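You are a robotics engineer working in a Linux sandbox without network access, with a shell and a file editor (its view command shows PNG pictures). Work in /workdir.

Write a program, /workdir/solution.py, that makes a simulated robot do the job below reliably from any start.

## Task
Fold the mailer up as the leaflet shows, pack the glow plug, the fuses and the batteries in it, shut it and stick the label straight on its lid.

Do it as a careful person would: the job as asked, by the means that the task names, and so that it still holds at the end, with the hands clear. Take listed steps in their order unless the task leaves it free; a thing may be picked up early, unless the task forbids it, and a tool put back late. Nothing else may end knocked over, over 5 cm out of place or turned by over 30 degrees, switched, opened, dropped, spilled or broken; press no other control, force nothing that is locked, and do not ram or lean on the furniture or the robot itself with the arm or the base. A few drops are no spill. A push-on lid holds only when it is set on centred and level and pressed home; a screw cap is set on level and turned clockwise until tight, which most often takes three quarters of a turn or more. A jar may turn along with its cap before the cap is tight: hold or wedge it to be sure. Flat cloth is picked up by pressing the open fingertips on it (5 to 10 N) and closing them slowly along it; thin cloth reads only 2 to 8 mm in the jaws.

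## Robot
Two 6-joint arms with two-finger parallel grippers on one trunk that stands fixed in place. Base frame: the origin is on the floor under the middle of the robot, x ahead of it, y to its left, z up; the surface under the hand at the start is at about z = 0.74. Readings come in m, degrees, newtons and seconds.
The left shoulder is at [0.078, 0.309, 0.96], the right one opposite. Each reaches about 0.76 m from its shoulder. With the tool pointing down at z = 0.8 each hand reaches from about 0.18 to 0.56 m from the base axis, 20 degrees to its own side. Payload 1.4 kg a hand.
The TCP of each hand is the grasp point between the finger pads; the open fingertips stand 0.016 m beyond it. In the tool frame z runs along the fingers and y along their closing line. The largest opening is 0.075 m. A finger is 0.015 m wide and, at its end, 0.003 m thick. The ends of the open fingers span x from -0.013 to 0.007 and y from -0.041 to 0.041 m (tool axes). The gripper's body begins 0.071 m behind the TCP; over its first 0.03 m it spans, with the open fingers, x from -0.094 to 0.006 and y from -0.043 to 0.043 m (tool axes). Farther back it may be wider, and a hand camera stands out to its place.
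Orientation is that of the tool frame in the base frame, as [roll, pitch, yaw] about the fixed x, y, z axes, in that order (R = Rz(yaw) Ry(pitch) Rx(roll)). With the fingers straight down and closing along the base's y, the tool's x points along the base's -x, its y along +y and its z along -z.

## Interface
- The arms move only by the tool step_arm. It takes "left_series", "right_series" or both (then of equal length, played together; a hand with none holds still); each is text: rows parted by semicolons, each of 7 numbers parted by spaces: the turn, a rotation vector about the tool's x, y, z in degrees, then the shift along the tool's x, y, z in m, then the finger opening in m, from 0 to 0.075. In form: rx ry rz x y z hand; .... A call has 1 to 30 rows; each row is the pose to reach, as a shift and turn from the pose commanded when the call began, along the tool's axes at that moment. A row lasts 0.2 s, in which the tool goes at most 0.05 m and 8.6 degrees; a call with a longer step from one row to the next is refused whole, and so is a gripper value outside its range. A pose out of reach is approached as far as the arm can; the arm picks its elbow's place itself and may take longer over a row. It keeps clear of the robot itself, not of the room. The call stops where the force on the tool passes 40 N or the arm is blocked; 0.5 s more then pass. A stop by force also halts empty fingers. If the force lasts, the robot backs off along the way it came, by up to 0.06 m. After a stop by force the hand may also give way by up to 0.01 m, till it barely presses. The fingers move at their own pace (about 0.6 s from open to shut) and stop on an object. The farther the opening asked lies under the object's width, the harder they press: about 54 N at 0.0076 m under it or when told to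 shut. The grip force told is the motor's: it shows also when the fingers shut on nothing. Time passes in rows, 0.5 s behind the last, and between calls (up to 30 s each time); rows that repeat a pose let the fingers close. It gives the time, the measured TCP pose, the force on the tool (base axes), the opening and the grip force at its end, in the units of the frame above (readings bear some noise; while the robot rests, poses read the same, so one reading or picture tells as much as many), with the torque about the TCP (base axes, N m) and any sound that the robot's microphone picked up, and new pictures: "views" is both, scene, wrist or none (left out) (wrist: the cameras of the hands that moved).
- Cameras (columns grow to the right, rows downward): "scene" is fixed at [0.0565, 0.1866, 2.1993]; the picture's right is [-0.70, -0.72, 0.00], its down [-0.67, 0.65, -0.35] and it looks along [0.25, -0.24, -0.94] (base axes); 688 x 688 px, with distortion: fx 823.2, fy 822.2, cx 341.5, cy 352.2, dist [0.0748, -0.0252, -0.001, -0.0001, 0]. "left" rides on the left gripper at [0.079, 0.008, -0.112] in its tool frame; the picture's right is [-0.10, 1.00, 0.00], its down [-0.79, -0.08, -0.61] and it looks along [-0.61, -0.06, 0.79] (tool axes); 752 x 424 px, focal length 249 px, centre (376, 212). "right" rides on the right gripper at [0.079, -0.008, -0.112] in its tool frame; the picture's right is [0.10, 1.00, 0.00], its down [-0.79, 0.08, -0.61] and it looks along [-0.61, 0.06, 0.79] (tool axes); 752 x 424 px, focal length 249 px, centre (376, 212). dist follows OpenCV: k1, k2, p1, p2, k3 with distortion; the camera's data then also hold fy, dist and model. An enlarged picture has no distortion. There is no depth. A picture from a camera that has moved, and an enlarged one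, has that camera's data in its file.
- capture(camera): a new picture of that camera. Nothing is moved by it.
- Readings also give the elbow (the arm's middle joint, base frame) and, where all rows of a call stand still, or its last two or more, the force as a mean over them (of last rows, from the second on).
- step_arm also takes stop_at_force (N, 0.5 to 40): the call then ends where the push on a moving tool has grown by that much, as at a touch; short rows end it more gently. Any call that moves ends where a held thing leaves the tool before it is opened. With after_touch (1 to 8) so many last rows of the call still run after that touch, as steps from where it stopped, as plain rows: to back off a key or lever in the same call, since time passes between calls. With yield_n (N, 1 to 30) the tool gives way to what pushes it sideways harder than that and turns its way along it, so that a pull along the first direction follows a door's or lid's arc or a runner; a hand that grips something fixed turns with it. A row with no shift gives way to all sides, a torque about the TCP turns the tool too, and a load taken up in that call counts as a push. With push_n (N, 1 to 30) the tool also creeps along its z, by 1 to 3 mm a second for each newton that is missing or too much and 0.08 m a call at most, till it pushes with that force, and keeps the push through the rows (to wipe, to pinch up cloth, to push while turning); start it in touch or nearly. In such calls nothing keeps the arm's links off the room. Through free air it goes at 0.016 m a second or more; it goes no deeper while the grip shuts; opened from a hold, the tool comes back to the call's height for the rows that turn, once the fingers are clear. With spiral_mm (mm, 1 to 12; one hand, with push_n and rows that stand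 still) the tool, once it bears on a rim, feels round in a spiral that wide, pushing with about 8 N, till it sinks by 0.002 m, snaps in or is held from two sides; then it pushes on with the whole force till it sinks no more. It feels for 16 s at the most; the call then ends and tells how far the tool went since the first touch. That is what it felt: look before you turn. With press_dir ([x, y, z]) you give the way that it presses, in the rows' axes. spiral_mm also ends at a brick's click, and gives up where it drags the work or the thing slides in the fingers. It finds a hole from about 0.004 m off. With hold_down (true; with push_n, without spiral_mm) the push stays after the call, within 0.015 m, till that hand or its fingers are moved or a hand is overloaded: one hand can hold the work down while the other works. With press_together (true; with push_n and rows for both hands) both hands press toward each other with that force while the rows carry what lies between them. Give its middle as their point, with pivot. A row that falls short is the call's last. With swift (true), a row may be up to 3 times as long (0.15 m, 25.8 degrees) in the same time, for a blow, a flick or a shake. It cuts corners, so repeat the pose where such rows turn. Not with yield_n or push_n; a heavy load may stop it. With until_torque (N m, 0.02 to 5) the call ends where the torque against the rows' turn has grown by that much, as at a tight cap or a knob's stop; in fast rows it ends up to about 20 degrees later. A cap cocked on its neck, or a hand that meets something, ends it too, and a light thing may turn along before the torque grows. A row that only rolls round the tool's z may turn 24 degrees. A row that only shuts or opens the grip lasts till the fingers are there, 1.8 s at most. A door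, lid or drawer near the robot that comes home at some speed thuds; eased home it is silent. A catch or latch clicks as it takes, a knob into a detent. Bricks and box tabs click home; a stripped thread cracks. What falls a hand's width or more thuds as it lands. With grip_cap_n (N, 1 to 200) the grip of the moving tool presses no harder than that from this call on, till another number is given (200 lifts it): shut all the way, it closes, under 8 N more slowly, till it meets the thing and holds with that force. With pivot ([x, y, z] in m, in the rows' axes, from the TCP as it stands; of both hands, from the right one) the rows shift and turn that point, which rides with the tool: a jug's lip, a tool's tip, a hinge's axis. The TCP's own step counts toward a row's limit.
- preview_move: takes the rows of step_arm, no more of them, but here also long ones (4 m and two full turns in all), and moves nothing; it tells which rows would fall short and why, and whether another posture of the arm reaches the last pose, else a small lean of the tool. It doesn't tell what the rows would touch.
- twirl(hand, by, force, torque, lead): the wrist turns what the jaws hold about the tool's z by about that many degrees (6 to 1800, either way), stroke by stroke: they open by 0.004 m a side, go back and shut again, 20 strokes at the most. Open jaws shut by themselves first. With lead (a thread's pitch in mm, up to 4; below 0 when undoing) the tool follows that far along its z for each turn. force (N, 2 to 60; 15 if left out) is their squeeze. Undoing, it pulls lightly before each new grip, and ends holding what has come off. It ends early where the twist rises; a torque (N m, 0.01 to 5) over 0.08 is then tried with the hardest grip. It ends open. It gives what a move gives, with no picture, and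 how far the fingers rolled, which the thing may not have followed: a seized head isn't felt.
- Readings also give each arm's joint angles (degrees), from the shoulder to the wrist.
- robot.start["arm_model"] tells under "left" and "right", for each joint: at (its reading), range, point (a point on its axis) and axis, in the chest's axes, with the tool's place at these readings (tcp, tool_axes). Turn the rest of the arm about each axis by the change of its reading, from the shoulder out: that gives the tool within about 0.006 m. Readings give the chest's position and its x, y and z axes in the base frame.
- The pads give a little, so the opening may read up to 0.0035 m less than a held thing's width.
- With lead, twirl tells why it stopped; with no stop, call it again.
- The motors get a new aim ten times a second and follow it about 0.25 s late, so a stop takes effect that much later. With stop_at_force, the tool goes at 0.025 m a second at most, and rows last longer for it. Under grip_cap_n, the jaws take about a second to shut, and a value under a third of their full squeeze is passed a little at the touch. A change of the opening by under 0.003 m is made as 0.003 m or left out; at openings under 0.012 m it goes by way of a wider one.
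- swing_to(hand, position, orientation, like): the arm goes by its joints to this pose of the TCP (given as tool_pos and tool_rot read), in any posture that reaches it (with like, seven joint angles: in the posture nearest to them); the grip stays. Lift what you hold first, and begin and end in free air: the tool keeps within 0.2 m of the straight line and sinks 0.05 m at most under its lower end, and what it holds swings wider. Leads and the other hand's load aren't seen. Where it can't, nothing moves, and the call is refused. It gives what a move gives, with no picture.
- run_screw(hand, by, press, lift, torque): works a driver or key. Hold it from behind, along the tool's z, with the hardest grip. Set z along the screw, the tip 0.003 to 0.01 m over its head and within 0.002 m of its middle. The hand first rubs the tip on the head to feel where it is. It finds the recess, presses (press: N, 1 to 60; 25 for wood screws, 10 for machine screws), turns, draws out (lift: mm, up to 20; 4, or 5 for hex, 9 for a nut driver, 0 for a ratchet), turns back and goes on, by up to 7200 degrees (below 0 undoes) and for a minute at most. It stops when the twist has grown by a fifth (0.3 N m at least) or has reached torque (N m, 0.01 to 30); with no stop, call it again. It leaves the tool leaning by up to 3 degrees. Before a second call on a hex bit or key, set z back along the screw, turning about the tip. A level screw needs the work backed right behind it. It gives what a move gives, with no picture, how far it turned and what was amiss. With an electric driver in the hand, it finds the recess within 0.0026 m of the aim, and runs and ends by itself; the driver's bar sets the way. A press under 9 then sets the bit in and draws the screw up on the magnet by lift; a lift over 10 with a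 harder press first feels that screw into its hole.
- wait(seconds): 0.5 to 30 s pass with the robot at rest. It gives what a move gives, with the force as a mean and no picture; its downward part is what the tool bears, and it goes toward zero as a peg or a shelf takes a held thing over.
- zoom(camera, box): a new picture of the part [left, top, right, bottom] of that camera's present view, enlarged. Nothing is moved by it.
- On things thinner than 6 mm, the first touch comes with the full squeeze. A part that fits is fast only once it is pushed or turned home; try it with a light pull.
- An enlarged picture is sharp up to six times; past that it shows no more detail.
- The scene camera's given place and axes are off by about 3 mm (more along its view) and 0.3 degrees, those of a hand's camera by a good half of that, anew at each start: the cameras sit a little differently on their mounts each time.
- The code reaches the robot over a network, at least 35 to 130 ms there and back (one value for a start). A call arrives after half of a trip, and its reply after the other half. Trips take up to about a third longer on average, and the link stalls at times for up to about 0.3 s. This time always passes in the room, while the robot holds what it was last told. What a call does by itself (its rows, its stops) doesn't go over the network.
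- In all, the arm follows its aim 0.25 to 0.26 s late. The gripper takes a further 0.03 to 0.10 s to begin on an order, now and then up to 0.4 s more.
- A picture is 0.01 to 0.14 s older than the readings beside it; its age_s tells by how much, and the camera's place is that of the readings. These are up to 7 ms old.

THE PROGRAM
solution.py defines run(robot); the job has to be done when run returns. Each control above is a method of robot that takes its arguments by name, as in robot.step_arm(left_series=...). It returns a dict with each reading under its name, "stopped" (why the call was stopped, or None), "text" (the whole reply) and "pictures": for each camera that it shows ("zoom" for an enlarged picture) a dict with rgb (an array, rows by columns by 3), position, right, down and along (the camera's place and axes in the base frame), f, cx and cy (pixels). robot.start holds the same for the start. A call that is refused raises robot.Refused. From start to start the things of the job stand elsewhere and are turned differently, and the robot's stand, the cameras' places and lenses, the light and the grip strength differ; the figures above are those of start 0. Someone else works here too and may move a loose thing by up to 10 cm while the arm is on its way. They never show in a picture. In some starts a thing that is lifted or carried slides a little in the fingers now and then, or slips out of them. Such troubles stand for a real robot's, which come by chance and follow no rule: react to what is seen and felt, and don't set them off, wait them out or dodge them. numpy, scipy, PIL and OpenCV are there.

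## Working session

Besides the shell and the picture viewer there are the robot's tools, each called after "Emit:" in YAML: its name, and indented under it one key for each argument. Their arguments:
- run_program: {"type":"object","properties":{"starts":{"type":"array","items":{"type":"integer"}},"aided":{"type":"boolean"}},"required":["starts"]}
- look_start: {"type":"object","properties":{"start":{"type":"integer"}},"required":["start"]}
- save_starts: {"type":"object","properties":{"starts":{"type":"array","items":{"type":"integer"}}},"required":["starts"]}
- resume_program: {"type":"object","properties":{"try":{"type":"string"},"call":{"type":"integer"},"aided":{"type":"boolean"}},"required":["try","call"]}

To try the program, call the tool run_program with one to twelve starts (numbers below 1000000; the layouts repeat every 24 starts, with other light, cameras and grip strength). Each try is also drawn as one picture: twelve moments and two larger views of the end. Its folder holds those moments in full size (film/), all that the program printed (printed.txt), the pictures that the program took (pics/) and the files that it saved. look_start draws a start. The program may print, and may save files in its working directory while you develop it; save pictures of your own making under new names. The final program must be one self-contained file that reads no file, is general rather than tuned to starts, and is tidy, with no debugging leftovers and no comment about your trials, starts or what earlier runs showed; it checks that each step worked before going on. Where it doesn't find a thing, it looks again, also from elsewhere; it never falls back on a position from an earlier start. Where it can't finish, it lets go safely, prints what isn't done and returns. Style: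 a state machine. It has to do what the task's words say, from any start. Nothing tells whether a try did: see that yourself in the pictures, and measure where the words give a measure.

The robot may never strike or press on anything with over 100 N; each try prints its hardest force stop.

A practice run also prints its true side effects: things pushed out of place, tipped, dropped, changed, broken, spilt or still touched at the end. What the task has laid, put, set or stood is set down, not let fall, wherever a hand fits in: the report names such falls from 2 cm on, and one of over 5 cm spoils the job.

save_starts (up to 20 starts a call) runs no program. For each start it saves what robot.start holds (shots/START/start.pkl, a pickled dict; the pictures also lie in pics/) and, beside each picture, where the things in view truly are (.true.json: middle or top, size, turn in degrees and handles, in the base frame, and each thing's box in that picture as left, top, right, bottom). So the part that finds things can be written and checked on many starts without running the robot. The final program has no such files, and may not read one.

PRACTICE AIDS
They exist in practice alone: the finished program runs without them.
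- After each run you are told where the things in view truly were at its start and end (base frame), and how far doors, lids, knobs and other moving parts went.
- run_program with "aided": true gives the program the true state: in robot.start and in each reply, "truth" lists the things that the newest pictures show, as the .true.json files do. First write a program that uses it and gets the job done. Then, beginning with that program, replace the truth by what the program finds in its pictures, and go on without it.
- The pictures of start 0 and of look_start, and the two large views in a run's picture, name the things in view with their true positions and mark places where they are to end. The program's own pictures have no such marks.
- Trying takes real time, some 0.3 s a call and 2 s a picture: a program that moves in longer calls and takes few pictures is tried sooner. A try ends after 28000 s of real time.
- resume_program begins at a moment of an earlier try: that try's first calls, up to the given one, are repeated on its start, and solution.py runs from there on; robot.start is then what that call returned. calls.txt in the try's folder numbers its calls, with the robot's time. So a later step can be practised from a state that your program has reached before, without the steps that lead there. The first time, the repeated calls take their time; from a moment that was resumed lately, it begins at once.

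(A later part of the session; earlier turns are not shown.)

```bash
cd /workdir && ls && wc -l src/*
```

```text
dev
old
pics
runs
shots
solution.py
src
start0
   122 src/00_geom.py
   276 src/10_arm.py
    99 src/20_model.py
   315 src/30_vision.py
   131 src/35_things.py
   327 src/38_moves.py
   462 src/40_skills.py
   232 src/45_goods.py
   148 src/50_plan.py
   319 src/60_job.py
  2431 total
```

```bash
cd /workdir && cat src/00_geom.py src/10_arm.py
```

```text
"""Folds a roll-end mailer, packs three cartons in it, shuts it and labels it.

Lengths are in millimetres, angles in degrees and forces in newtons; heights count from the table top.
The mailer's frame has its origin under the middle of the base, +y towards the lid and +x to the right.
A hand's pose is that of the middle of its fingertips, with the tool's axes.
"""
import re
from collections import Counter
from itertools import product, takewhile

import cv2
import numpy as np
from scipy.ndimage import map_coordinates
from scipy.spatial import cKDTree
from scipy.spatial.transform import Rotation

TABLE_Z = 740.0
UP = np.array([0.0, 0.0, 1.0])
HANDS = ('left', 'right')


class Trouble(Exception):
    """A step did not go as it should."""


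# ---------------------------------------------------------------- geometry

def sin(a):
    return np.sin(np.radians(a))


def cos(a):
    return np.cos(np.radians(a))


def wrap(a, period=360):
    return (a + period / 2) % period - period / 2


def unit(v):
    return np.asarray(v, float) / np.linalg.norm(v)


def heading(a):
    return np.array([cos(a), sin(a), 0.0])


def bearing(v):
    return np.degrees(np.arctan2(v[1], v[0]))


def turn(v):
    """Rotation matrix of a rotation vector."""
    return cv2.Rodrigues(np.radians(np.asarray(v, float)))[0]


def turn_of(R):
    return np.degrees(Rotation.from_matrix(R).as_rotvec())


def pose(p=(0, 0, 0), R=None):
    T = np.eye(4)
    T[:3, 3] = p
    if R is not None:
        T[:3, :3] = R
    return T


def flat_pose(x, y, yaw):
    return pose([x, y, 0], turn(UP * yaw))


def inv(T):
    return pose(-T[:3, :3].T @ T[:3, 3], T[:3, :3].T)


def apply(T, X):
    return np.asarray(X, float) @ T[:3, :3].T + T[:3, 3]


def shifted(T, v):
    return pose(T[:3, 3] + v, T[:3, :3])


def blend(A, B, t):
    return pose(A[:3, 3] + (B[:3, 3] - A[:3, 3]) * t, A[:3, :3] @ turn(turn_of(A[:3, :3].T @ B[:3, :3]) * t))


def gap(A, B):
    """Distance and angle between two poses."""
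    return np.linalg.norm(A[:3, 3] - B[:3, 3]), np.linalg.norm(turn_of(A[:3, :3].T @ B[:3, :3]))


def rigid(axes):
    u, _, v = np.linalg.svd(np.array(axes, float).T)
    return u @ v


def attitude(camera, *leans):
    """Fingers down and the camera at a bearing; then the hand's top leans, by (bearing, angle) in turn."""
    R = np.column_stack([heading(camera), heading(camera - 90), -UP])
    for towards, angle in leans:
        R = turn(heading(towards + 90) * angle) @ R
    return R


def rectangle(x0, x1, y0, y1):
    return np.array([(x0, y0), (x1, y0), (x1, y1), (x0, y1)], float)


def outside(outline, X):
    """How far points lie outside a convex, anticlockwise outline (negative: inside)."""
    edge = np.roll(outline, -1, 0) - outline
    normal = np.c_[edge[:, 1], -edge[:, 0]] / np.linalg.norm(edge, axis=1)[:, None]
    return (X[..., :2] @ normal.T - (outline * normal).sum(1)).max(-1)


def slope(f, x, h=0.05):
    """Jacobian by differences."""
    y = f(x)
    return np.array([(f(x + h * e) - y) / h for e in np.eye(len(x))]).T


# ---------------------------------------------------------------- arms

JOINTS = [0, 1, 3, 4, 5, 6]
TIP = pose([1, 0, 16])                                            # the fingertips, seen from the TCP
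SERVO_GIVE = np.degrees(1 / np.array([80, 80, 80, 13, 13, 10.0]))   # degrees per N m
GEAR_GIVE = np.array([0.08, 0.065, 0.065, 0.2, 0.2, 0.2])         # the part that the readings miss
FRICTION = np.array([0.45, 1.1, 0.85, 0.65, 0.65, 0.65])          # how far a joint trails its command
SAG = np.array([0, -0.14, -0.03, 0, 0, 0])
NO_FORCE = np.zeros(3)
OPEN = 75


def finger_points(opening=0.0):
    """Points on the two fingers, in the hand's frame."""
    points = []
    for z in np.arange(0, -72, -1.5):
        back = np.interp(z, [-71, -51, 0], [-96, -56, -6])
        thick = np.interp(z, [-76, -26, -16, 0], [25, 8, 6, 3])
        points += [(x, s * (opening / 2 + t), z) for x in np.linspace(back, 6, 5) for t in (0, thick) for s in (1, -1)]
    return np.array(points)


SHUT_FINGERS = finger_points()
HAND_POINTS = np.vstack([
    SHUT_FINGERS[::7],
    [(x, y, z) for x in np.linspace(-95, 5, 8) for y in np.linspace(-46, 46, 7) for z in (-87, -106)],      # body
    [(30 * cos(a) - 45, 30 * sin(a), -z) for a in range(0, 360, 45) for z in range(120, 241, 20)],         # motor
    [(x, y, z) for x in range(0, 101, 20) for y in (-22, 0, 22) for z in (-124, -150)]])                   # camera
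UPPER_POINTS = HAND_POINTS[HAND_POINTS[:, 2] < -30]
WRIST = np.array([-45, 0, -185])
WRIST_POINTS = np.array([(x, 32 * cos(a), 32 * sin(a)) for a in range(0, 360, 30) for x in (40, 56, 72, 88)])


def standing(R, x, y, z=0.0, opening=0.0):
    """The pose in which the lowest point of the fingers is at height z."""
    return pose([x, y, z - (finger_points(opening)[:20] @ R[2]).min()], R)


class Arm:
    """Kinematics of one arm, what it was last told, and where it truly is."""

    def __init__(self, name, start):
        model = start['arm_model'][name]
        chest = np.array(start['chest position']) * 1000 - UP * TABLE_Z
        self.name = name
        self.side = 1 if name == 'left' else -1
        self.zero = np.array(model['at'])[JOINTS]
        self.low, self.high = np.array(model['range'])[JOINTS].T
        self.low[2] = max(self.low[2], 22)      # the robot never quite stretches its elbow
        self.points = np.array(model['point'])[JOINTS] * 1000 + chest
        self.axes = np.array([unit(a) for a in np.array(model['axis'])[JOINTS]])
        self.end = pose(np.array(model['tcp']) * 1000 + chest, rigid(model['tool_axes'])) @ TIP
        self.offset = np.zeros(6)       # true joint angles less their readings
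        self.trim = np.zeros(6)         # added to the command to take out what is left of the friction
        self.sense = np.zeros(6)        # the way each joint last moved
        self.force = NO_FORCE
        self.shape = HAND_POINTS        # with those of what it carries
        self.read(start)
        self.opening = min(self.width, OPEN)
        self.resign()

    def read(self, reply):
        R = Rotation.from_euler('xyz', reply[self.name + '_tool_rot'], degrees=True).as_matrix()
        self.reading = pose(np.array(reply[self.name + '_tool_pos']) * 1000 - UP * TABLE_Z, R) @ TIP
        self.angles = self.solve(self.reading, np.array(reply[self.name + '_joint angles'])[JOINTS])[0]
        self.width = reply[self.name + '_gripper_width'] * 1000
        self.felt = np.array(reply[self.name + '_contact_force'])

    def resign(self):
        """After a stop the robot holds the pose that it reads."""
        self.command, self.force, self.trim = self.reading, NO_FORCE, np.zeros(6)
        self.slack = 0.0        # by how much the command is in doubt, after rows that fell short
        self.aim = self.angles + self.offset

    def forward(self, q, jacobian=False):
        T, points, axes = np.eye(4), [], []
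        for point, axis, angle in zip(self.points, self.axes, q - self.zero):
            points.append(apply(T, point))
            axes.append(T[:3, :3] @ axis)
            R = turn(axis * angle)
            T = T @ pose(point - R @ point, R)
        T = T @ self.end
        if not jacobian:
            return T
        return T, np.vstack([np.radians(np.cross(axes, T[:3, 3] - points).T), np.transpose(axes)])

    def solve(self, T, q):
        """Joint angles for a pose, from a guess, and by how much they miss it."""
        weight = np.array([1, 1, 1, 3, 3, 3.0])
        for _ in range(40):
            F, J = self.forward(q, True)
            error = np.r_[T[:3, 3] - F[:3, 3], turn_of(T[:3, :3] @ F[:3, :3].T)] * weight
            if np.abs(error).max() < 0.02:
                break
            J = J * weight[:, None]
            step = J.T @ np.linalg.solve(J @ J.T + 0.03 * np.eye(6), error)
            last, q = q, np.clip(q + step * min(1, 25 / np.abs(step).max()), self.low, self.high)
            if np.abs(q - last).max() < 1e-3:
                break
        return q, np.linalg.norm(error)

    def posture(self, T):
        """Joint angles for a pose anywhere, or None if it is out of reach."""
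        swing = bearing(T[:3, 3] - self.points[0])
        roll = wrap(swing + 180 - bearing(T[:3, 0]))
        q, miss = self.solve(T, np.array([-self.side * swing, 45, 75, 50, 90, -self.side * np.clip(roll, -110, 110)]))
        return q if miss < 1 and (q > self.low + 2).all() and (q < self.high - 2).all() else None

    def body(self, T, shape=None):
        """Points on the hand in a pose, and on the motor that stands out from its wrist, away from the shoulder."""
        wrist = apply(T, WRIST)
        across = heading(bearing(wrist - self.points[0]) + 90)
        out = unit(np.cross(T[:3, 2], across))
        motor = wrist + WRIST_POINTS @ [out, across, np.cross(out, across)]
        return np.vstack([apply(T, self.shape if shape is None else shape), motor])

    def torques(self, q, force):
        return np.degrees(self.forward(q, True)[1][:3].T @ force) / 1000

    def true_pose(self, offset=None):
        offset = self.offset if offset is None else offset
        return self.forward(self.angles + offset - GEAR_GIVE * self.torques(self.angles, self.force))

    def order(self, q, force):
        """The pose to command so that the joints come to q while the fingertips push with this force."""
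        self.sense = np.clip(self.sense + (q - self.aim) / 0.05, -1, 1)
        self.trim = self.trim * np.exp(-np.abs(q - self.aim).max() / 20)
        self.aim, self.force = q, force
        lead = FRICTION * self.sense + SAG + self.trim + (SERVO_GIVE + GEAR_GIVE) * self.torques(q, force)
        return self.forward(np.clip(q - self.offset + lead, self.low, self.high))


class Path:
    """Rows of one hand: joint angles, the force to push with and the opening."""

    def __init__(self, arm):
        self.arm, self.rows = arm, []
        self.q, self.force, self.opening = arm.aim, arm.force, arm.opening

    @property
    def pose(self):
        return self.arm.forward(self.q)

    def add(self, q, force):
        self.q, self.force = q, force
        self.rows.append((q, force, self.opening))

    def to(self, T, force=NO_FORCE, step=30, rows=1):
        """In a straight line."""
        A, before = self.pose, self.force
        distance, angle = gap(A, T)
        n = int(max(rows, np.ceil(distance / step), np.ceil(angle / 7)))
        for t in np.arange(1, n + 1) / n:
            q, miss = self.arm.solve(blend(A, T, t), self.q)
            if miss > 12:
                raise Trouble('the %s hand cannot reach its place' % self.arm.name)
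            self.add(q, before + (force - before) * t)
        return self

    def by(self, v, **options):
        return self.to(shifted(self.pose, v), **options)

    def swing(self, T):
        """By the joints, through free air."""
        start, goal = self.q, self.arm.posture(T)
        if goal is None:
            raise Trouble('the %s hand cannot reach its place' % self.arm.name)
        distance, angle = gap(self.pose, T)
        n = int(max(1, np.ceil(distance / 38), np.ceil(angle / 7), np.ceil(np.abs(goal - start).max() / 9)))
        for t in np.arange(1, n + 1) / n:
            self.add(start + (goal - start) * t, NO_FORCE)
        return self

    def grip(self, opening):
        self.opening = min(opening, OPEN)
        return self

    def dwell(self, rows=1):
        for _ in range(rows):
            self.add(self.q, self.force)
        return self


class Rig:
    """The robot: plays paths and takes pictures."""

    def __init__(self, robot):
        self.robot = robot
        self.arms = {name: Arm(name, robot.start) for name in HANDS}
        self.clicks = 0

    def take(self, reply):
        for arm in self.arms.values():
            if arm.name + '_tool_pos' in reply:
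                arm.read(reply)
        self.clicks += str(reply.get('heard')).count('click')
        return reply

    def play(self, *paths, loaded=False, **options):
        """Plays the paths together. Raises Trouble if the robot stops on the way or, when loaded, loses its load."""
        n = max(len(p.rows) for p in paths)
        arms = [p.dwell(n - len(p.rows)).arm for p in paths]
        rows = [[(p.arm.order(*p.rows[i][:2]), p.rows[i][2]) for p in paths] for i in range(n)]
        while rows:
            rows = self.short_steps(arms, rows)
            series = {arm.name + '_series': '; '.join(self.row_text(arm, *row[k]) for row in rows[:30])
                      for k, arm in enumerate(arms)}
            reply = self.take(self.robot.step_arm(**series, **options))
            stopped, played = reply['stopped'], min(len(rows), 30, *[self.reached(arm, reply) for arm in arms])
            for arm, (T, opening) in zip(arms, rows[played - 1]):
                arm.command, arm.opening = T, opening
            if stopped and 'left the tool' in stopped and not loaded:
                played = min(int(re.search(r'\d+', stopped).group()), len(rows) - 1)
                for arm in arms:
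                    arm.command = arm.reading
            elif stopped:
                for arm in arms:
                    arm.resign()
                raise Trouble(stopped)
            rows = rows[played:]
            if rows and played < 30 and max(arm.slack for arm in arms) > 25:
                raise Trouble('a hand cannot follow its way')

    def reached(self, arm, reply):
        """The row at which a call has ended if an arm fell short there. Notes by how much it did."""
        for key, note in reply.items():
            if 'out of reach' in key and not any(name in key for name in HANDS if name != arm.name):
                short = re.search(r'short by ([\d.]+) m', note)
                arm.slack += 1 + 1000 * float(short.group(1)) if short else 10
                return int(re.search(r'\d+', note).group())
        return 30

    @staticmethod
    def short_steps(arms, rows):
        """The same rows, with more between those that lie too far apart."""
        steps, last = [], [arm.command for arm in arms]
        for row in rows:
            parts = max(int(max(d / 44, a / 8)) + 1 for d, a in map(gap, last, [T for T, _ in row]))
            for t in np.arange(1, parts + 1) / parts:
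                steps.append([(blend(A, B, t), opening) for A, (B, opening) in zip(last, row)])
            last = [T for T, _ in row]
        return steps

    @staticmethod
    def row_text(arm, T, opening):
        D = TIP @ inv(arm.command) @ T @ inv(TIP)
        return ' '.join('%.5f' % v for v in np.r_[turn_of(D[:3, :3]), D[:3, 3] / 1000, opening / 1000])

    def swing_to(self, arm, q):
        """Moves an arm to joint angles by the robot's own means, after which its command is known."""
        tool = arm.forward(q) @ inv(TIP)
        self.take(self.robot.swing_to(
            hand=arm.name, position=((tool[:3, 3] + UP * TABLE_Z) / 1000).tolist(),
            orientation=Rotation.from_matrix(tool[:3, :3]).as_euler('xyz', degrees=True).tolist(), like=np.insert(q, 2, 0).tolist()))
        arm.resign()
        arm.command = tool @ TIP

    def settle(self, arm, T, within=1.5, tries=3):
        """Brings a free hand that is near a pose onto it."""
        for _ in range(tries):
            if gap(arm.true_pose(), T)[0] <= within:
                break
            goal = arm.solve(T, arm.aim)[0]
            lag = arm.aim - (arm.angles + arm.offset)
            arm.trim = np.clip(arm.trim + 0.8 * lag, -1.5, 1.5)
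            path = Path(arm)
            path.add(goal, NO_FORCE)
            self.play(path)

    def wait(self, seconds):
        self.take(self.robot.wait(seconds=seconds))

    def picture(self, camera):
        return Picture(self.take(self.robot.capture(camera=camera))['pictures'][camera], camera)
```

```bash
cd /workdir && cat src/20_model.py src/38_moves.py
```

```text
# ---------------------------------------------------------------- the mailer's shape

HALF = 1.4      # half the thickness of the card


def quarter(x, y, r, first):
    return [(x + r * cos(a), y + r * sin(a)) for a in first + np.linspace(0, 90, 5)]


def cut_pattern():
    """For each panel: its parent, a point on its crease, the way away from the crease, and its outline."""
    flap = [(-77.7, 224.3), (77.7, 224.3)] + quarter(55.7, 255, 22, 0) + quarter(-55.7, 255, 22, 90)
    ear = [(90, 60), (138.5, 60), (142.5, 64), (142.5, 97), (118, 111), (90, 113)]
    wing = [(82, 117), (95, 120.3), (105, 127.3), (115, 139), (131.5, 163.5), (131.5, 201), (82, 218)]
    inner = [(158, -54), (214.7, -51), (214.7, 51), (158, 54)]
    panels = {'base': (None, (0, 0), (0, 1), rectangle(-93.2, 93.2, -56.6, 56.6)),
              'front': ('base', (0, -56.6), (0, -1), rectangle(-90, 90, -114.8, -56.6)),
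              'back': ('base', (0, 56.6), (0, 1), rectangle(-90, 90, 56.6, 114.8)),
              'lid': ('back', (0, 114.8), (0, 1), rectangle(-82, 82, 114.8, 224.3)),
              'flap': ('lid', (0, 224.3), (0, 1), flap)}
    for s, side in ((1, 'right '), (-1, 'left ')):
        def mirrored(outline, t=1):
            return (np.array(outline) * (s, t))[::s * t]
        panels[side + 'front ear'] = ('front', (s * 90, 0), (s, 0), mirrored(ear, -1))
        panels[side + 'back ear'] = ('back', (s * 90, 0), (s, 0), mirrored(ear))
        panels[side + 'outer'] = ('base', (s * 93.2, 0), (s, 0), mirrored(rectangle(93.2, 151.2, -58.2, 58.2)))
        panels[side + 'top'] = (side + 'outer', (s * 151.2, 0), (s, 0), mirrored(rectangle(151.2, 158, -55, 55)))
        panels[side + 'inner'] = (side + 'top', (s * 158, 0), (s, 0), mirrored(inner))
        panels[side + 'wing'] = ('lid', (s * 82, 0), (s, 0), mirrored(wing))
    return ({n: p[0] for n, p in panels.items()}, {n: np.r_[p[1], 0.0] for n, p in panels.items()},
            {n: np.r_[p[2], 0.0] for n, p in panels.items()}, {n: np.array(p[3], float) for n, p in panels.items()})


PARENT, CREASE, AWAY, OUTLINE = cut_pattern()
PANELS = list(PARENT)
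SLOTS = [rectangle(x - 2.2, x + 2.2, y - 12, y + 12) for x in (-86.2, 86.2) for y in (-30, 30)]


def panel_frames(angles):
    """Where each panel's flat coordinates lie in the mailer's frame at these crease angles."""
    frames = {'base': pose(UP * HALF)}
    for name in PANELS[1:]:
        away = AWAY[name]
        R = turn(np.array([away[1], -away[0], 0]) * angles[name])
        frames[name] = frames[PARENT[name]] @ pose(CREASE[name] - R @ CREASE[name], R)
    return frames


def edge_samples(spacing=4):
    """Points along all cut edges and creases: panel number, place, tangent, outward normal, is a crease."""
    samples = []
    loops = [(name, OUTLINE[name], 1) for name in PANELS] + [('base', slot, -1) for slot in SLOTS]
    for name, outline, sign in loops:
        joined = [other for other in PANELS if PARENT[other] == name or PARENT[name] == other]
        for a, b in zip(outline, np.roll(outline, -1, 0)):
            along = unit(b - a)
            out = sign * np.array([along[1], -along[0]])
            n = max(1, int(np.linalg.norm(b - a) / spacing))
            for p in a + np.outer((np.arange(n) + 0.5) / n, b - a):
                notch = name == 'front' and abs(p[0]) < 12 and p[1] < -114
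                tab = name.endswith('inner') and abs(p[0]) > 214 and 18 < abs(p[1]) < 42
                beyond = [other for other in joined if outside(OUTLINE[other], p + out / 2) < 0]
                if not notch and beyond in ([], [PARENT[name]]):
                    samples.append([PANELS.index(name), *(p + out * 3 * tab), 0, *along, 0, *out, 0, len(beyond)])
    samples = np.array(samples)
    return samples[:, 0].astype(int), samples[:, 1:4], samples[:, 4:7], samples[:, 7:10], samples[:, 10] > 0


EDGE_PANEL, EDGE_POINT, EDGE_TANGENT, EDGE_OUT, EDGE_IS_CREASE = edge_samples()


def card_met(frames, eye, X, skip=None):
    """For rays from the eye through points X: how far along (1 at X) each first meets card, and which panel."""
    depth, which = np.full(len(X), np.inf), np.full(len(X), -1)
    for i, name in enumerate(PANELS):
        back = inv(frames[name])
        origin = apply(back, eye)
        rays = apply(back, X) - origin
        t = (np.sign(origin[2]) * HALF - origin[2]) / np.where(abs(rays[:, 2]) < 1e-9, 1e-9, rays[:, 2])
        spot = origin + t[:, None] * rays
        met = (t > 0) & (t < depth) & (outside(OUTLINE[name], spot) < 0)
        if name == 'base':
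            met &= outside(SLOTS[-1], abs(spot)) > 0
        if skip is not None:
            met &= skip != i
        depth[met], which[met] = t[met], i
    return depth, which



def card_distance(angles, X):
    """How near points in the mailer's frame come to the card."""
    nearest = np.inf
    for name, F in panel_frames(angles).items():
        Y = apply(inv(F), X)
        Y = Y[abs(Y[:, 2]) < 40]
        nearest = min(nearest, np.hypot(np.maximum(outside(OUTLINE[name], Y), 0), Y[:, 2]).min(initial=40))
    return nearest


# ---------------------------------------------------------------- where fingers meet the card

CARD = 2 * HALF
WALL = 61       # the height of a double wall
LID = 60.5      # the height of the shut lid
ELASTIC = 16    # a crease bent by less than this springs back all the way
WALLS = ('front', 'back')
SIDES = {1: 'right', -1: 'left'}
KEPT = 0.55     # the share of a deep bend that stays
MIDDLE = pose([0, 40, 0])       # the flat mailer turns in the least room about this point
LIFTED = 6      # from this angle on, fingers get under a panel's edge
UPRIGHT = 64    # a wall, an ear or a wing that stays at this angle is folded


def on_edge(panel, angles, x, R, overlap):
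    """Shut fingers that bear on a panel's free edge from outside and reach past it by the overlap."""
    F, away = panel_frames(angles)[panel], AWAY[panel]
    edge = away * (OUTLINE[panel] @ away[:2]).max() + abs(np.cross(away, UP)) * x
    along, normal = F[:3, :3] @ away, F[:3, 2]
    inward = -R[:, 1] * np.sign(R[:, 1] @ away)
    face = unit(np.cross(np.cross(away, UP), inward))
    face = unit(face * -np.sign(face @ R[:, 2]) + 0.17 * inward)
    tip = apply(F, edge - UP * HALF) - overlap * (face if face @ normal > 0 else along)
    return pose(tip - 3 * inward, R)


def on_face(panel, angles, spot, R):
    """Shut fingers that bear on a panel's outer face, with their tips behind a spot on it."""
    F = panel_frames(angles)[panel]
    points = SHUT_FINGERS @ R.T @ F[:3, :3] + [*spot, 0]
    depth = points[outside(OUTLINE[panel], points) < 0, 2].max() + HALF
    return pose(apply(F, [*spot, -depth]), R)


class Bend:
    """The way of a hand that bends a crease.

    place(angles) gives the hand's pose. panel is the one that it pushes: across, and inward to its crease.
    give tells how far other creases yield meanwhile.
    """

    def __init__(self, angles, crease, panel, place, push, inward=0.0, give=None):
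        self.rest, self.crease, self.panel, self.place = dict(angles), crease, panel, place
        self.push, self.inward, self.give = push, inward, give or {}
        self.start = angles[crease]
        self.shift, self.outward, self.easing = np.zeros(3), 0.0, (45, 75)

    def load(self, angle):
        return np.clip((angle - self.start) / ELASTIC, 0, 1)

    def angles(self, angle):
        given = {name: self.rest[name] + give * self.load(angle) for name, give in self.give.items()}
        return {**self.rest, **given, self.crease: angle}

    def pose(self, angle):
        return shifted(self.place(self.angles(angle)), self.shift)

    def opening(self, angle):
        return 0

    def directions(self, angle):
        """Along the pushed panel, away from its crease, and across it."""
        F = panel_frames(self.angles(angle))[self.panel]
        return F[:3, :3] @ AWAY[self.panel], F[:3, 2]

    def aside(self, angle):
        """The level direction in which the fingers come off the card."""
        along, across = self.directions(angle)
        upright_crease = self.panel.endswith(('ear', 'wing'))
        return heading(bearing(-across)) if upright_crease else AWAY[self.panel]

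    def force(self, angle):
        along, across = self.directions(angle)
        return across * self.push * self.load(angle) + along * (self.outward - np.interp(angle, self.easing, [self.inward, 0]))

    def left_at(self, angle):
        """The angle that the crease keeps after it was bent to this one."""
        return max(self.start, KEPT * angle - np.interp(angle, [20, 130], [8, 0]))

    def outcome(self, angle):
        """The angles that all creases concerned keep."""
        given = {name: self.rest[name] + max(0, give - ELASTIC) for name, give in self.give.items()}
        return {**given, self.crease: self.left_at(angle)}


def room_under(panel, angles, R):
    """How far fingers can reach past a panel's edge before they meet the table."""
    return max(0, on_edge(panel, angles, 0, R, 0)[2, 3] - standing(R, 0, 0)[2, 3])


def edge_bend(angles, crease, panel, x, R, overlap, push, inward, give=None):
    """A bend by a free edge, with as much of the overlap as there is room for."""
    overlap = min(overlap, room_under(panel, angles, R) / -R[2, 2])
    return Bend(angles, crease, panel, lambda bent: on_edge(panel, bent, x, R, overlap), push, inward, give)


def leaning(forward, outward, sign):
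    """With the lid away from the robot: a hand that leans back from the lid, and out to the side of that sign."""
    return attitude(-90, (-90, forward), (90 - 90 * sign, outward))


def ear_bend(angles, ear):
    sign = AWAY[ear][0]

    def place(bent):
        angle = bent[ear]
        if 'front' in ear:
            R = leaning(np.interp(angle, [0, 150], [5, 25]), np.interp(angle, [0, 150], [20, 10]), sign)
            return on_face(ear, bent, (sign * 128, -84), R)
        R = leaning(np.interp(angle, [15, 85, 150], [0, 38, 45]), np.interp(angle, [70, 150], [45, 12]), sign)
        return on_face(ear, bent, (sign * 125, 80), R)

    return Bend(angles, ear, ear, place, 1.8)


def wing_bend(angles, wing):
    sign = AWAY[wing][0]

    def place(bent):
        angle = bent[wing]
        bent['lid'] += 3 * cos(angle) * min(1, (angle - angles[wing]) / ELASTIC)
        return on_face(wing, bent, (sign * 116, 174), leaning(np.interp(angle, [15, 85, 155], [0, 35, 48]), 50, sign))

    return Bend(angles, wing, wing, place, 1.0)


def on_base(sign):
    return standing(leaning(32, 12, sign), sign * 35, -2, CARD)


def on_wall(sign):
    return standing(leaning(28, 35, sign), sign * 89, -12, WALL)


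def on_front(angles, camera, x, lean):
    """Fingers astride the front wall."""
    R = attitude(camera, (camera, lean), (-90, 90 - min(angles['front'], 90)))
    return pose(apply(panel_frames(angles)['front'], [x * cos(camera), -88, 0]), R)


def on_corner(angles, sign, lean, opening, panel):
    """Fingers astride the flap's crease, with the front one on the flap or the back one on the lid."""
    R = attitude(90 - 90 * sign, (90 - 90 * sign, 18), (-90, lean))
    way = 1 if panel == 'flap' else -1
    spot = apply(panel_frames(angles)[panel], (sign * 15, 224.3 + 30 * way, -HALF))
    return pose(spot + R[:, 1] * np.sign(R[1, 1]) * way * opening / 2 - R[:, 2] * 2, R)


def on_flap(angles, sign):
    """Fingers that take the flap by its faces."""
    R = attitude(90 - 90 * sign, (90 - 90 * sign, 20), (-90, angles['back'] + angles['lid'] + angles['flap'] - 90))
    return pose(apply(panel_frames(angles)['flap'], (sign * 25, 236, 0)), R)


def between(stages, step=12):
    """Rows of numbers that lead from each stage to the next, without the first."""
    stages = np.array(stages, float)
    return [a + t * (b - a) for a, b in zip(stages, stages[1:])
            for t in np.linspace(0, 1, int(abs(b - a).max() / step) + 2)[1:]]


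def on_ears(angles, sign, reach=35):
    """Open fingers whose slanting edges lie across the ears at one side, this far out: their pose and opening."""
    frames, side = panel_frames(angles), SIDES[sign]
    x, y = sign * (90 + reach), np.interp(reach, [28, 52.5], [111, 97])
    front, back = apply(frames[side + ' front ear'], (x, -y, 0)), apply(frames[side + ' back ear'], (x, y, 0))
    R = attitude(90 + 90 * sign, (90 - 90 * sign, 50))
    return pose((front + back) / 2 + R @ [14, 0, 8], R), back[1] - front[1] - 9


def double_wall(sign):
    """The angles of a side that is rolled in."""
    return {SIDES[sign] + part: angle for part, angle in ((' outer', 90), (' top', 88), (' inner', 92), (' front ear', 90), (' back ear', 90))}


class Roll(Bend):
    """Raises a side wall and rolls its inner wall down: first with shut fingers, then between the two.

    Its angle is the outer wall's up to 90, and goes on with the turn of the inner wall.
    """

    def __init__(self, angles, side):
        super().__init__(angles, side + ' outer', side + ' inner', None, 1.7, 1.0)
        self.top, self.sign = side + ' top', AWAY[self.panel][0]
        turned = angles[self.top] + angles[self.panel]
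        self.begun = 105 + turned if turned > 65 else 0      # the angle to which an earlier roll has left it
        self.room = min(12, (room_under(self.panel, angles, leaning(28, 37, self.sign)) - 4) / cos(40))

    def angles(self, angle):
        turned = max(self.rest[self.top] + self.rest[self.panel] + 15 * self.load(angle), angle - 90)
        top = min(turned * 0.65, 85)
        return {**self.rest, self.crease: min(angle, 90), self.top: top, self.panel: turned - top}

    def grasp(self, angle):
        """The hand's pose and opening."""
        if angle < self.begun:
            T, opening = self.grasp(self.begun)
            frames = [panel_frames(self.angles(stage))[self.crease] for stage in (angle, self.begun)]
            return frames[0] @ inv(frames[1]) @ T, opening
        lean = np.interp(angle, [90, 180, 240], [30, 13, -7])
        R = leaning(31, lean, self.sign)
        outward = R[:, 1] * np.sign(R[0, 1]) * self.sign
        upper = on_edge(self.panel, self.angles(angle), 0, R, np.interp(angle, [45, 90], [self.room, 12]))
        upper = shifted(upper, -outward * np.interp(angle, [150, 225], [0, 3]))
        wall = 93.2 + HALF + np.interp(angle, [135, 190, 245], [30, 16, 4])
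        opening = 72 if angle < 135 else np.clip((wall - self.sign * upper[0, 3]) / cos(lean), 14, 72)
        return shifted(upper, outward * opening / 2), opening

    def pose(self, angle):
        return self.grasp(angle)[0]

    def opening(self, angle):
        return self.grasp(angle)[1]

    def force(self, angle):
        wall = -AWAY[self.panel] * np.interp(angle, [200, 270], [0, 2])
        return super().force(angle) * np.interp(angle, [120, 160, 225, 260], [1, 2, 2, 0]) + wall

    def outcome(self, angle):
        return double_wall(self.sign)


def has_handle(angles):
    """Whether the mailer can be taken by its front wall."""
    return angles['front'] > 45 > angles['lid']


def flat_spots(angles):
    """Where fingertips can bear on the mailer to drag it."""
    if angles['lid'] > 45:
        return [(0, 0, LID)]
    spots = {'base': (0, 0), 'lid': (0, 168), 'left inner': (-186, 0), 'right inner': (186, 0), 'flap': (0, 248), 'front': (0, -84)}
    frames = panel_frames(angles)
    return [(*spot, CARD) for panel, spot in spots.items() if apply(frames[panel], (*spot, 0))[2] < 9]


# ---------------------------------------------------------------- the order of the folds

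class Move:
    """A bend up to a goal, by the right hand (sign 1) or the left one (-1), and where the other hand holds the mailer.

    keys are poses that the hands pass, each with its hand's sign.
    """

    def __init__(self, sign, bend, goal, held, holding='press'):
        self.sign, self.bend, self.goal, self.held, self.holding = sign, bend, goal, held, holding
        self.name = 'bending the %s to %d degrees' % (bend.crease, goal)
        poses = [bend.pose(angle) for angle in np.linspace(bend.start, goal, 4)]
        beside = shifted(poses[0], bend.aside(bend.start) * (12 + bend.opening(bend.start) / 2))
        self.keys = [(sign, T) for T in poses + [beside, shifted(beside, UP * 80)]] + [(-sign, held), (-sign, raised(held, 85))]


def raised(T, height):
    return shifted(T, UP * max(0, height - T[2, 3]))


def wall_move(angles, side):
    """The next move that stands the back and the front wall up, with the lid to the left (side 1) or the right (-1)."""
    x, camera = -35 * side, 90 + 90 * side
    if any(angles[name] > 40 for name in PANELS if name.endswith('ear')):
        return None
    if angles['back'] < 30 and angles['flap'] < LIFTED:
        bend = edge_bend(angles, 'flap', 'flap', x, attitude(camera, (90, 1)), 0, 6, 14)
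        return Move(-side, bend, 42, standing(attitude(camera, (-90, 28)), x, 165, CARD))
    lean, y = (35, 35) if angles['back'] < 30 else (10, 13)
    by_the_back = standing(attitude(camera, (90, lean)), x, y, CARD)
    if angles['front'] < LIFTED:
        return Move(side, edge_bend(angles, 'front', 'front', x, attitude(camera, (-90, 1)), 0, 6.5, 14), 40, by_the_back)
    if angles['back'] < 60 and angles['front'] < 45:
        bend = edge_bend(angles, 'back', 'flap', 1.5 * x, attitude(camera, (90, 35)), 22, 1.3, 0.7, {'lid': 12, 'flap': 4})
        return Move(-side, bend, 131, standing(attitude(camera, (-90, 50)), 0, -35, CARD))
    if angles['front'] < 55:
        return Move(side, edge_bend(angles, 'front', 'front', x, attitude(camera, (-90, 45)), 16, 5, 2), 142, by_the_back)
    return None


def rolled(angles, sign):
    return sum(angles[SIDES[sign] + part] for part in (' outer', ' top', ' inner')) > 255


def ear_move(angles):
    """The next move that folds an ear in, with the lid away from the robot."""
    for sign, side in SIDES.items():
        for ear in (side + ' back ear', side + ' front ear'):
            if angles[ear] < UPRIGHT and angles[side + ' outer'] < 25:
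                return Move(sign, ear_bend(angles, ear), 150, on_wall(-sign) if rolled(angles, -sign) else on_base(-sign))
    return None


def side_move(angles):
    """The next move that raises a side and rolls it into a double wall."""
    for sign, side in SIDES.items():
        if rolled(angles, sign):
            continue
        outer, top, inner = (side + part for part in (' outer', ' top', ' inner'))
        room = room_under(inner, angles, leaning(0, 0, sign))
        held = on_wall(-sign) if rolled(angles, -sign) else on_base(-sign)
        if room < 4:
            bend = edge_bend(angles, outer, inner, 0, leaning(0, 1, sign), 0, 2.5, 13, {top: 30, inner: 16})
            bend.easing = (2, 25)
            return Move(sign, bend, 17, held)
        if room < 55 and angles[outer] < 45:
            bend = edge_bend(angles, outer, inner, 0, leaning(0, 25, sign), min(room - 2, 14), 1.7, 2, {top: 12, inner: 16})
            return Move(sign, bend, 70, held)
        if rolled(angles, -sign):
            return Move(sign, Roll(angles, side), 250, held)
        return Move(sign, Roll(angles, side), 250, on_ears(angles, -sign)[0], 'clamp')
    return None


def wing_move(angles):
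    """The next move that folds a wing of the lid, while the other hand pinches the front wall."""
    for sign, side in SIDES.items():
        if angles[side + ' wing'] < UPRIGHT:
            return Move(sign, wing_bend(angles, side + ' wing'), 168, on_front(angles, 90 + 90 * sign, 40, 25), 'pinch')
    return None


def rehearse(angles, next_move):
    """All moves that follow from these angles, and the angles in the end."""
    moves = []
    while move := next_move(angles):
        moves.append(move)
        angles = {**angles, **move.bend.outcome(move.goal)}
    return moves, angles
```

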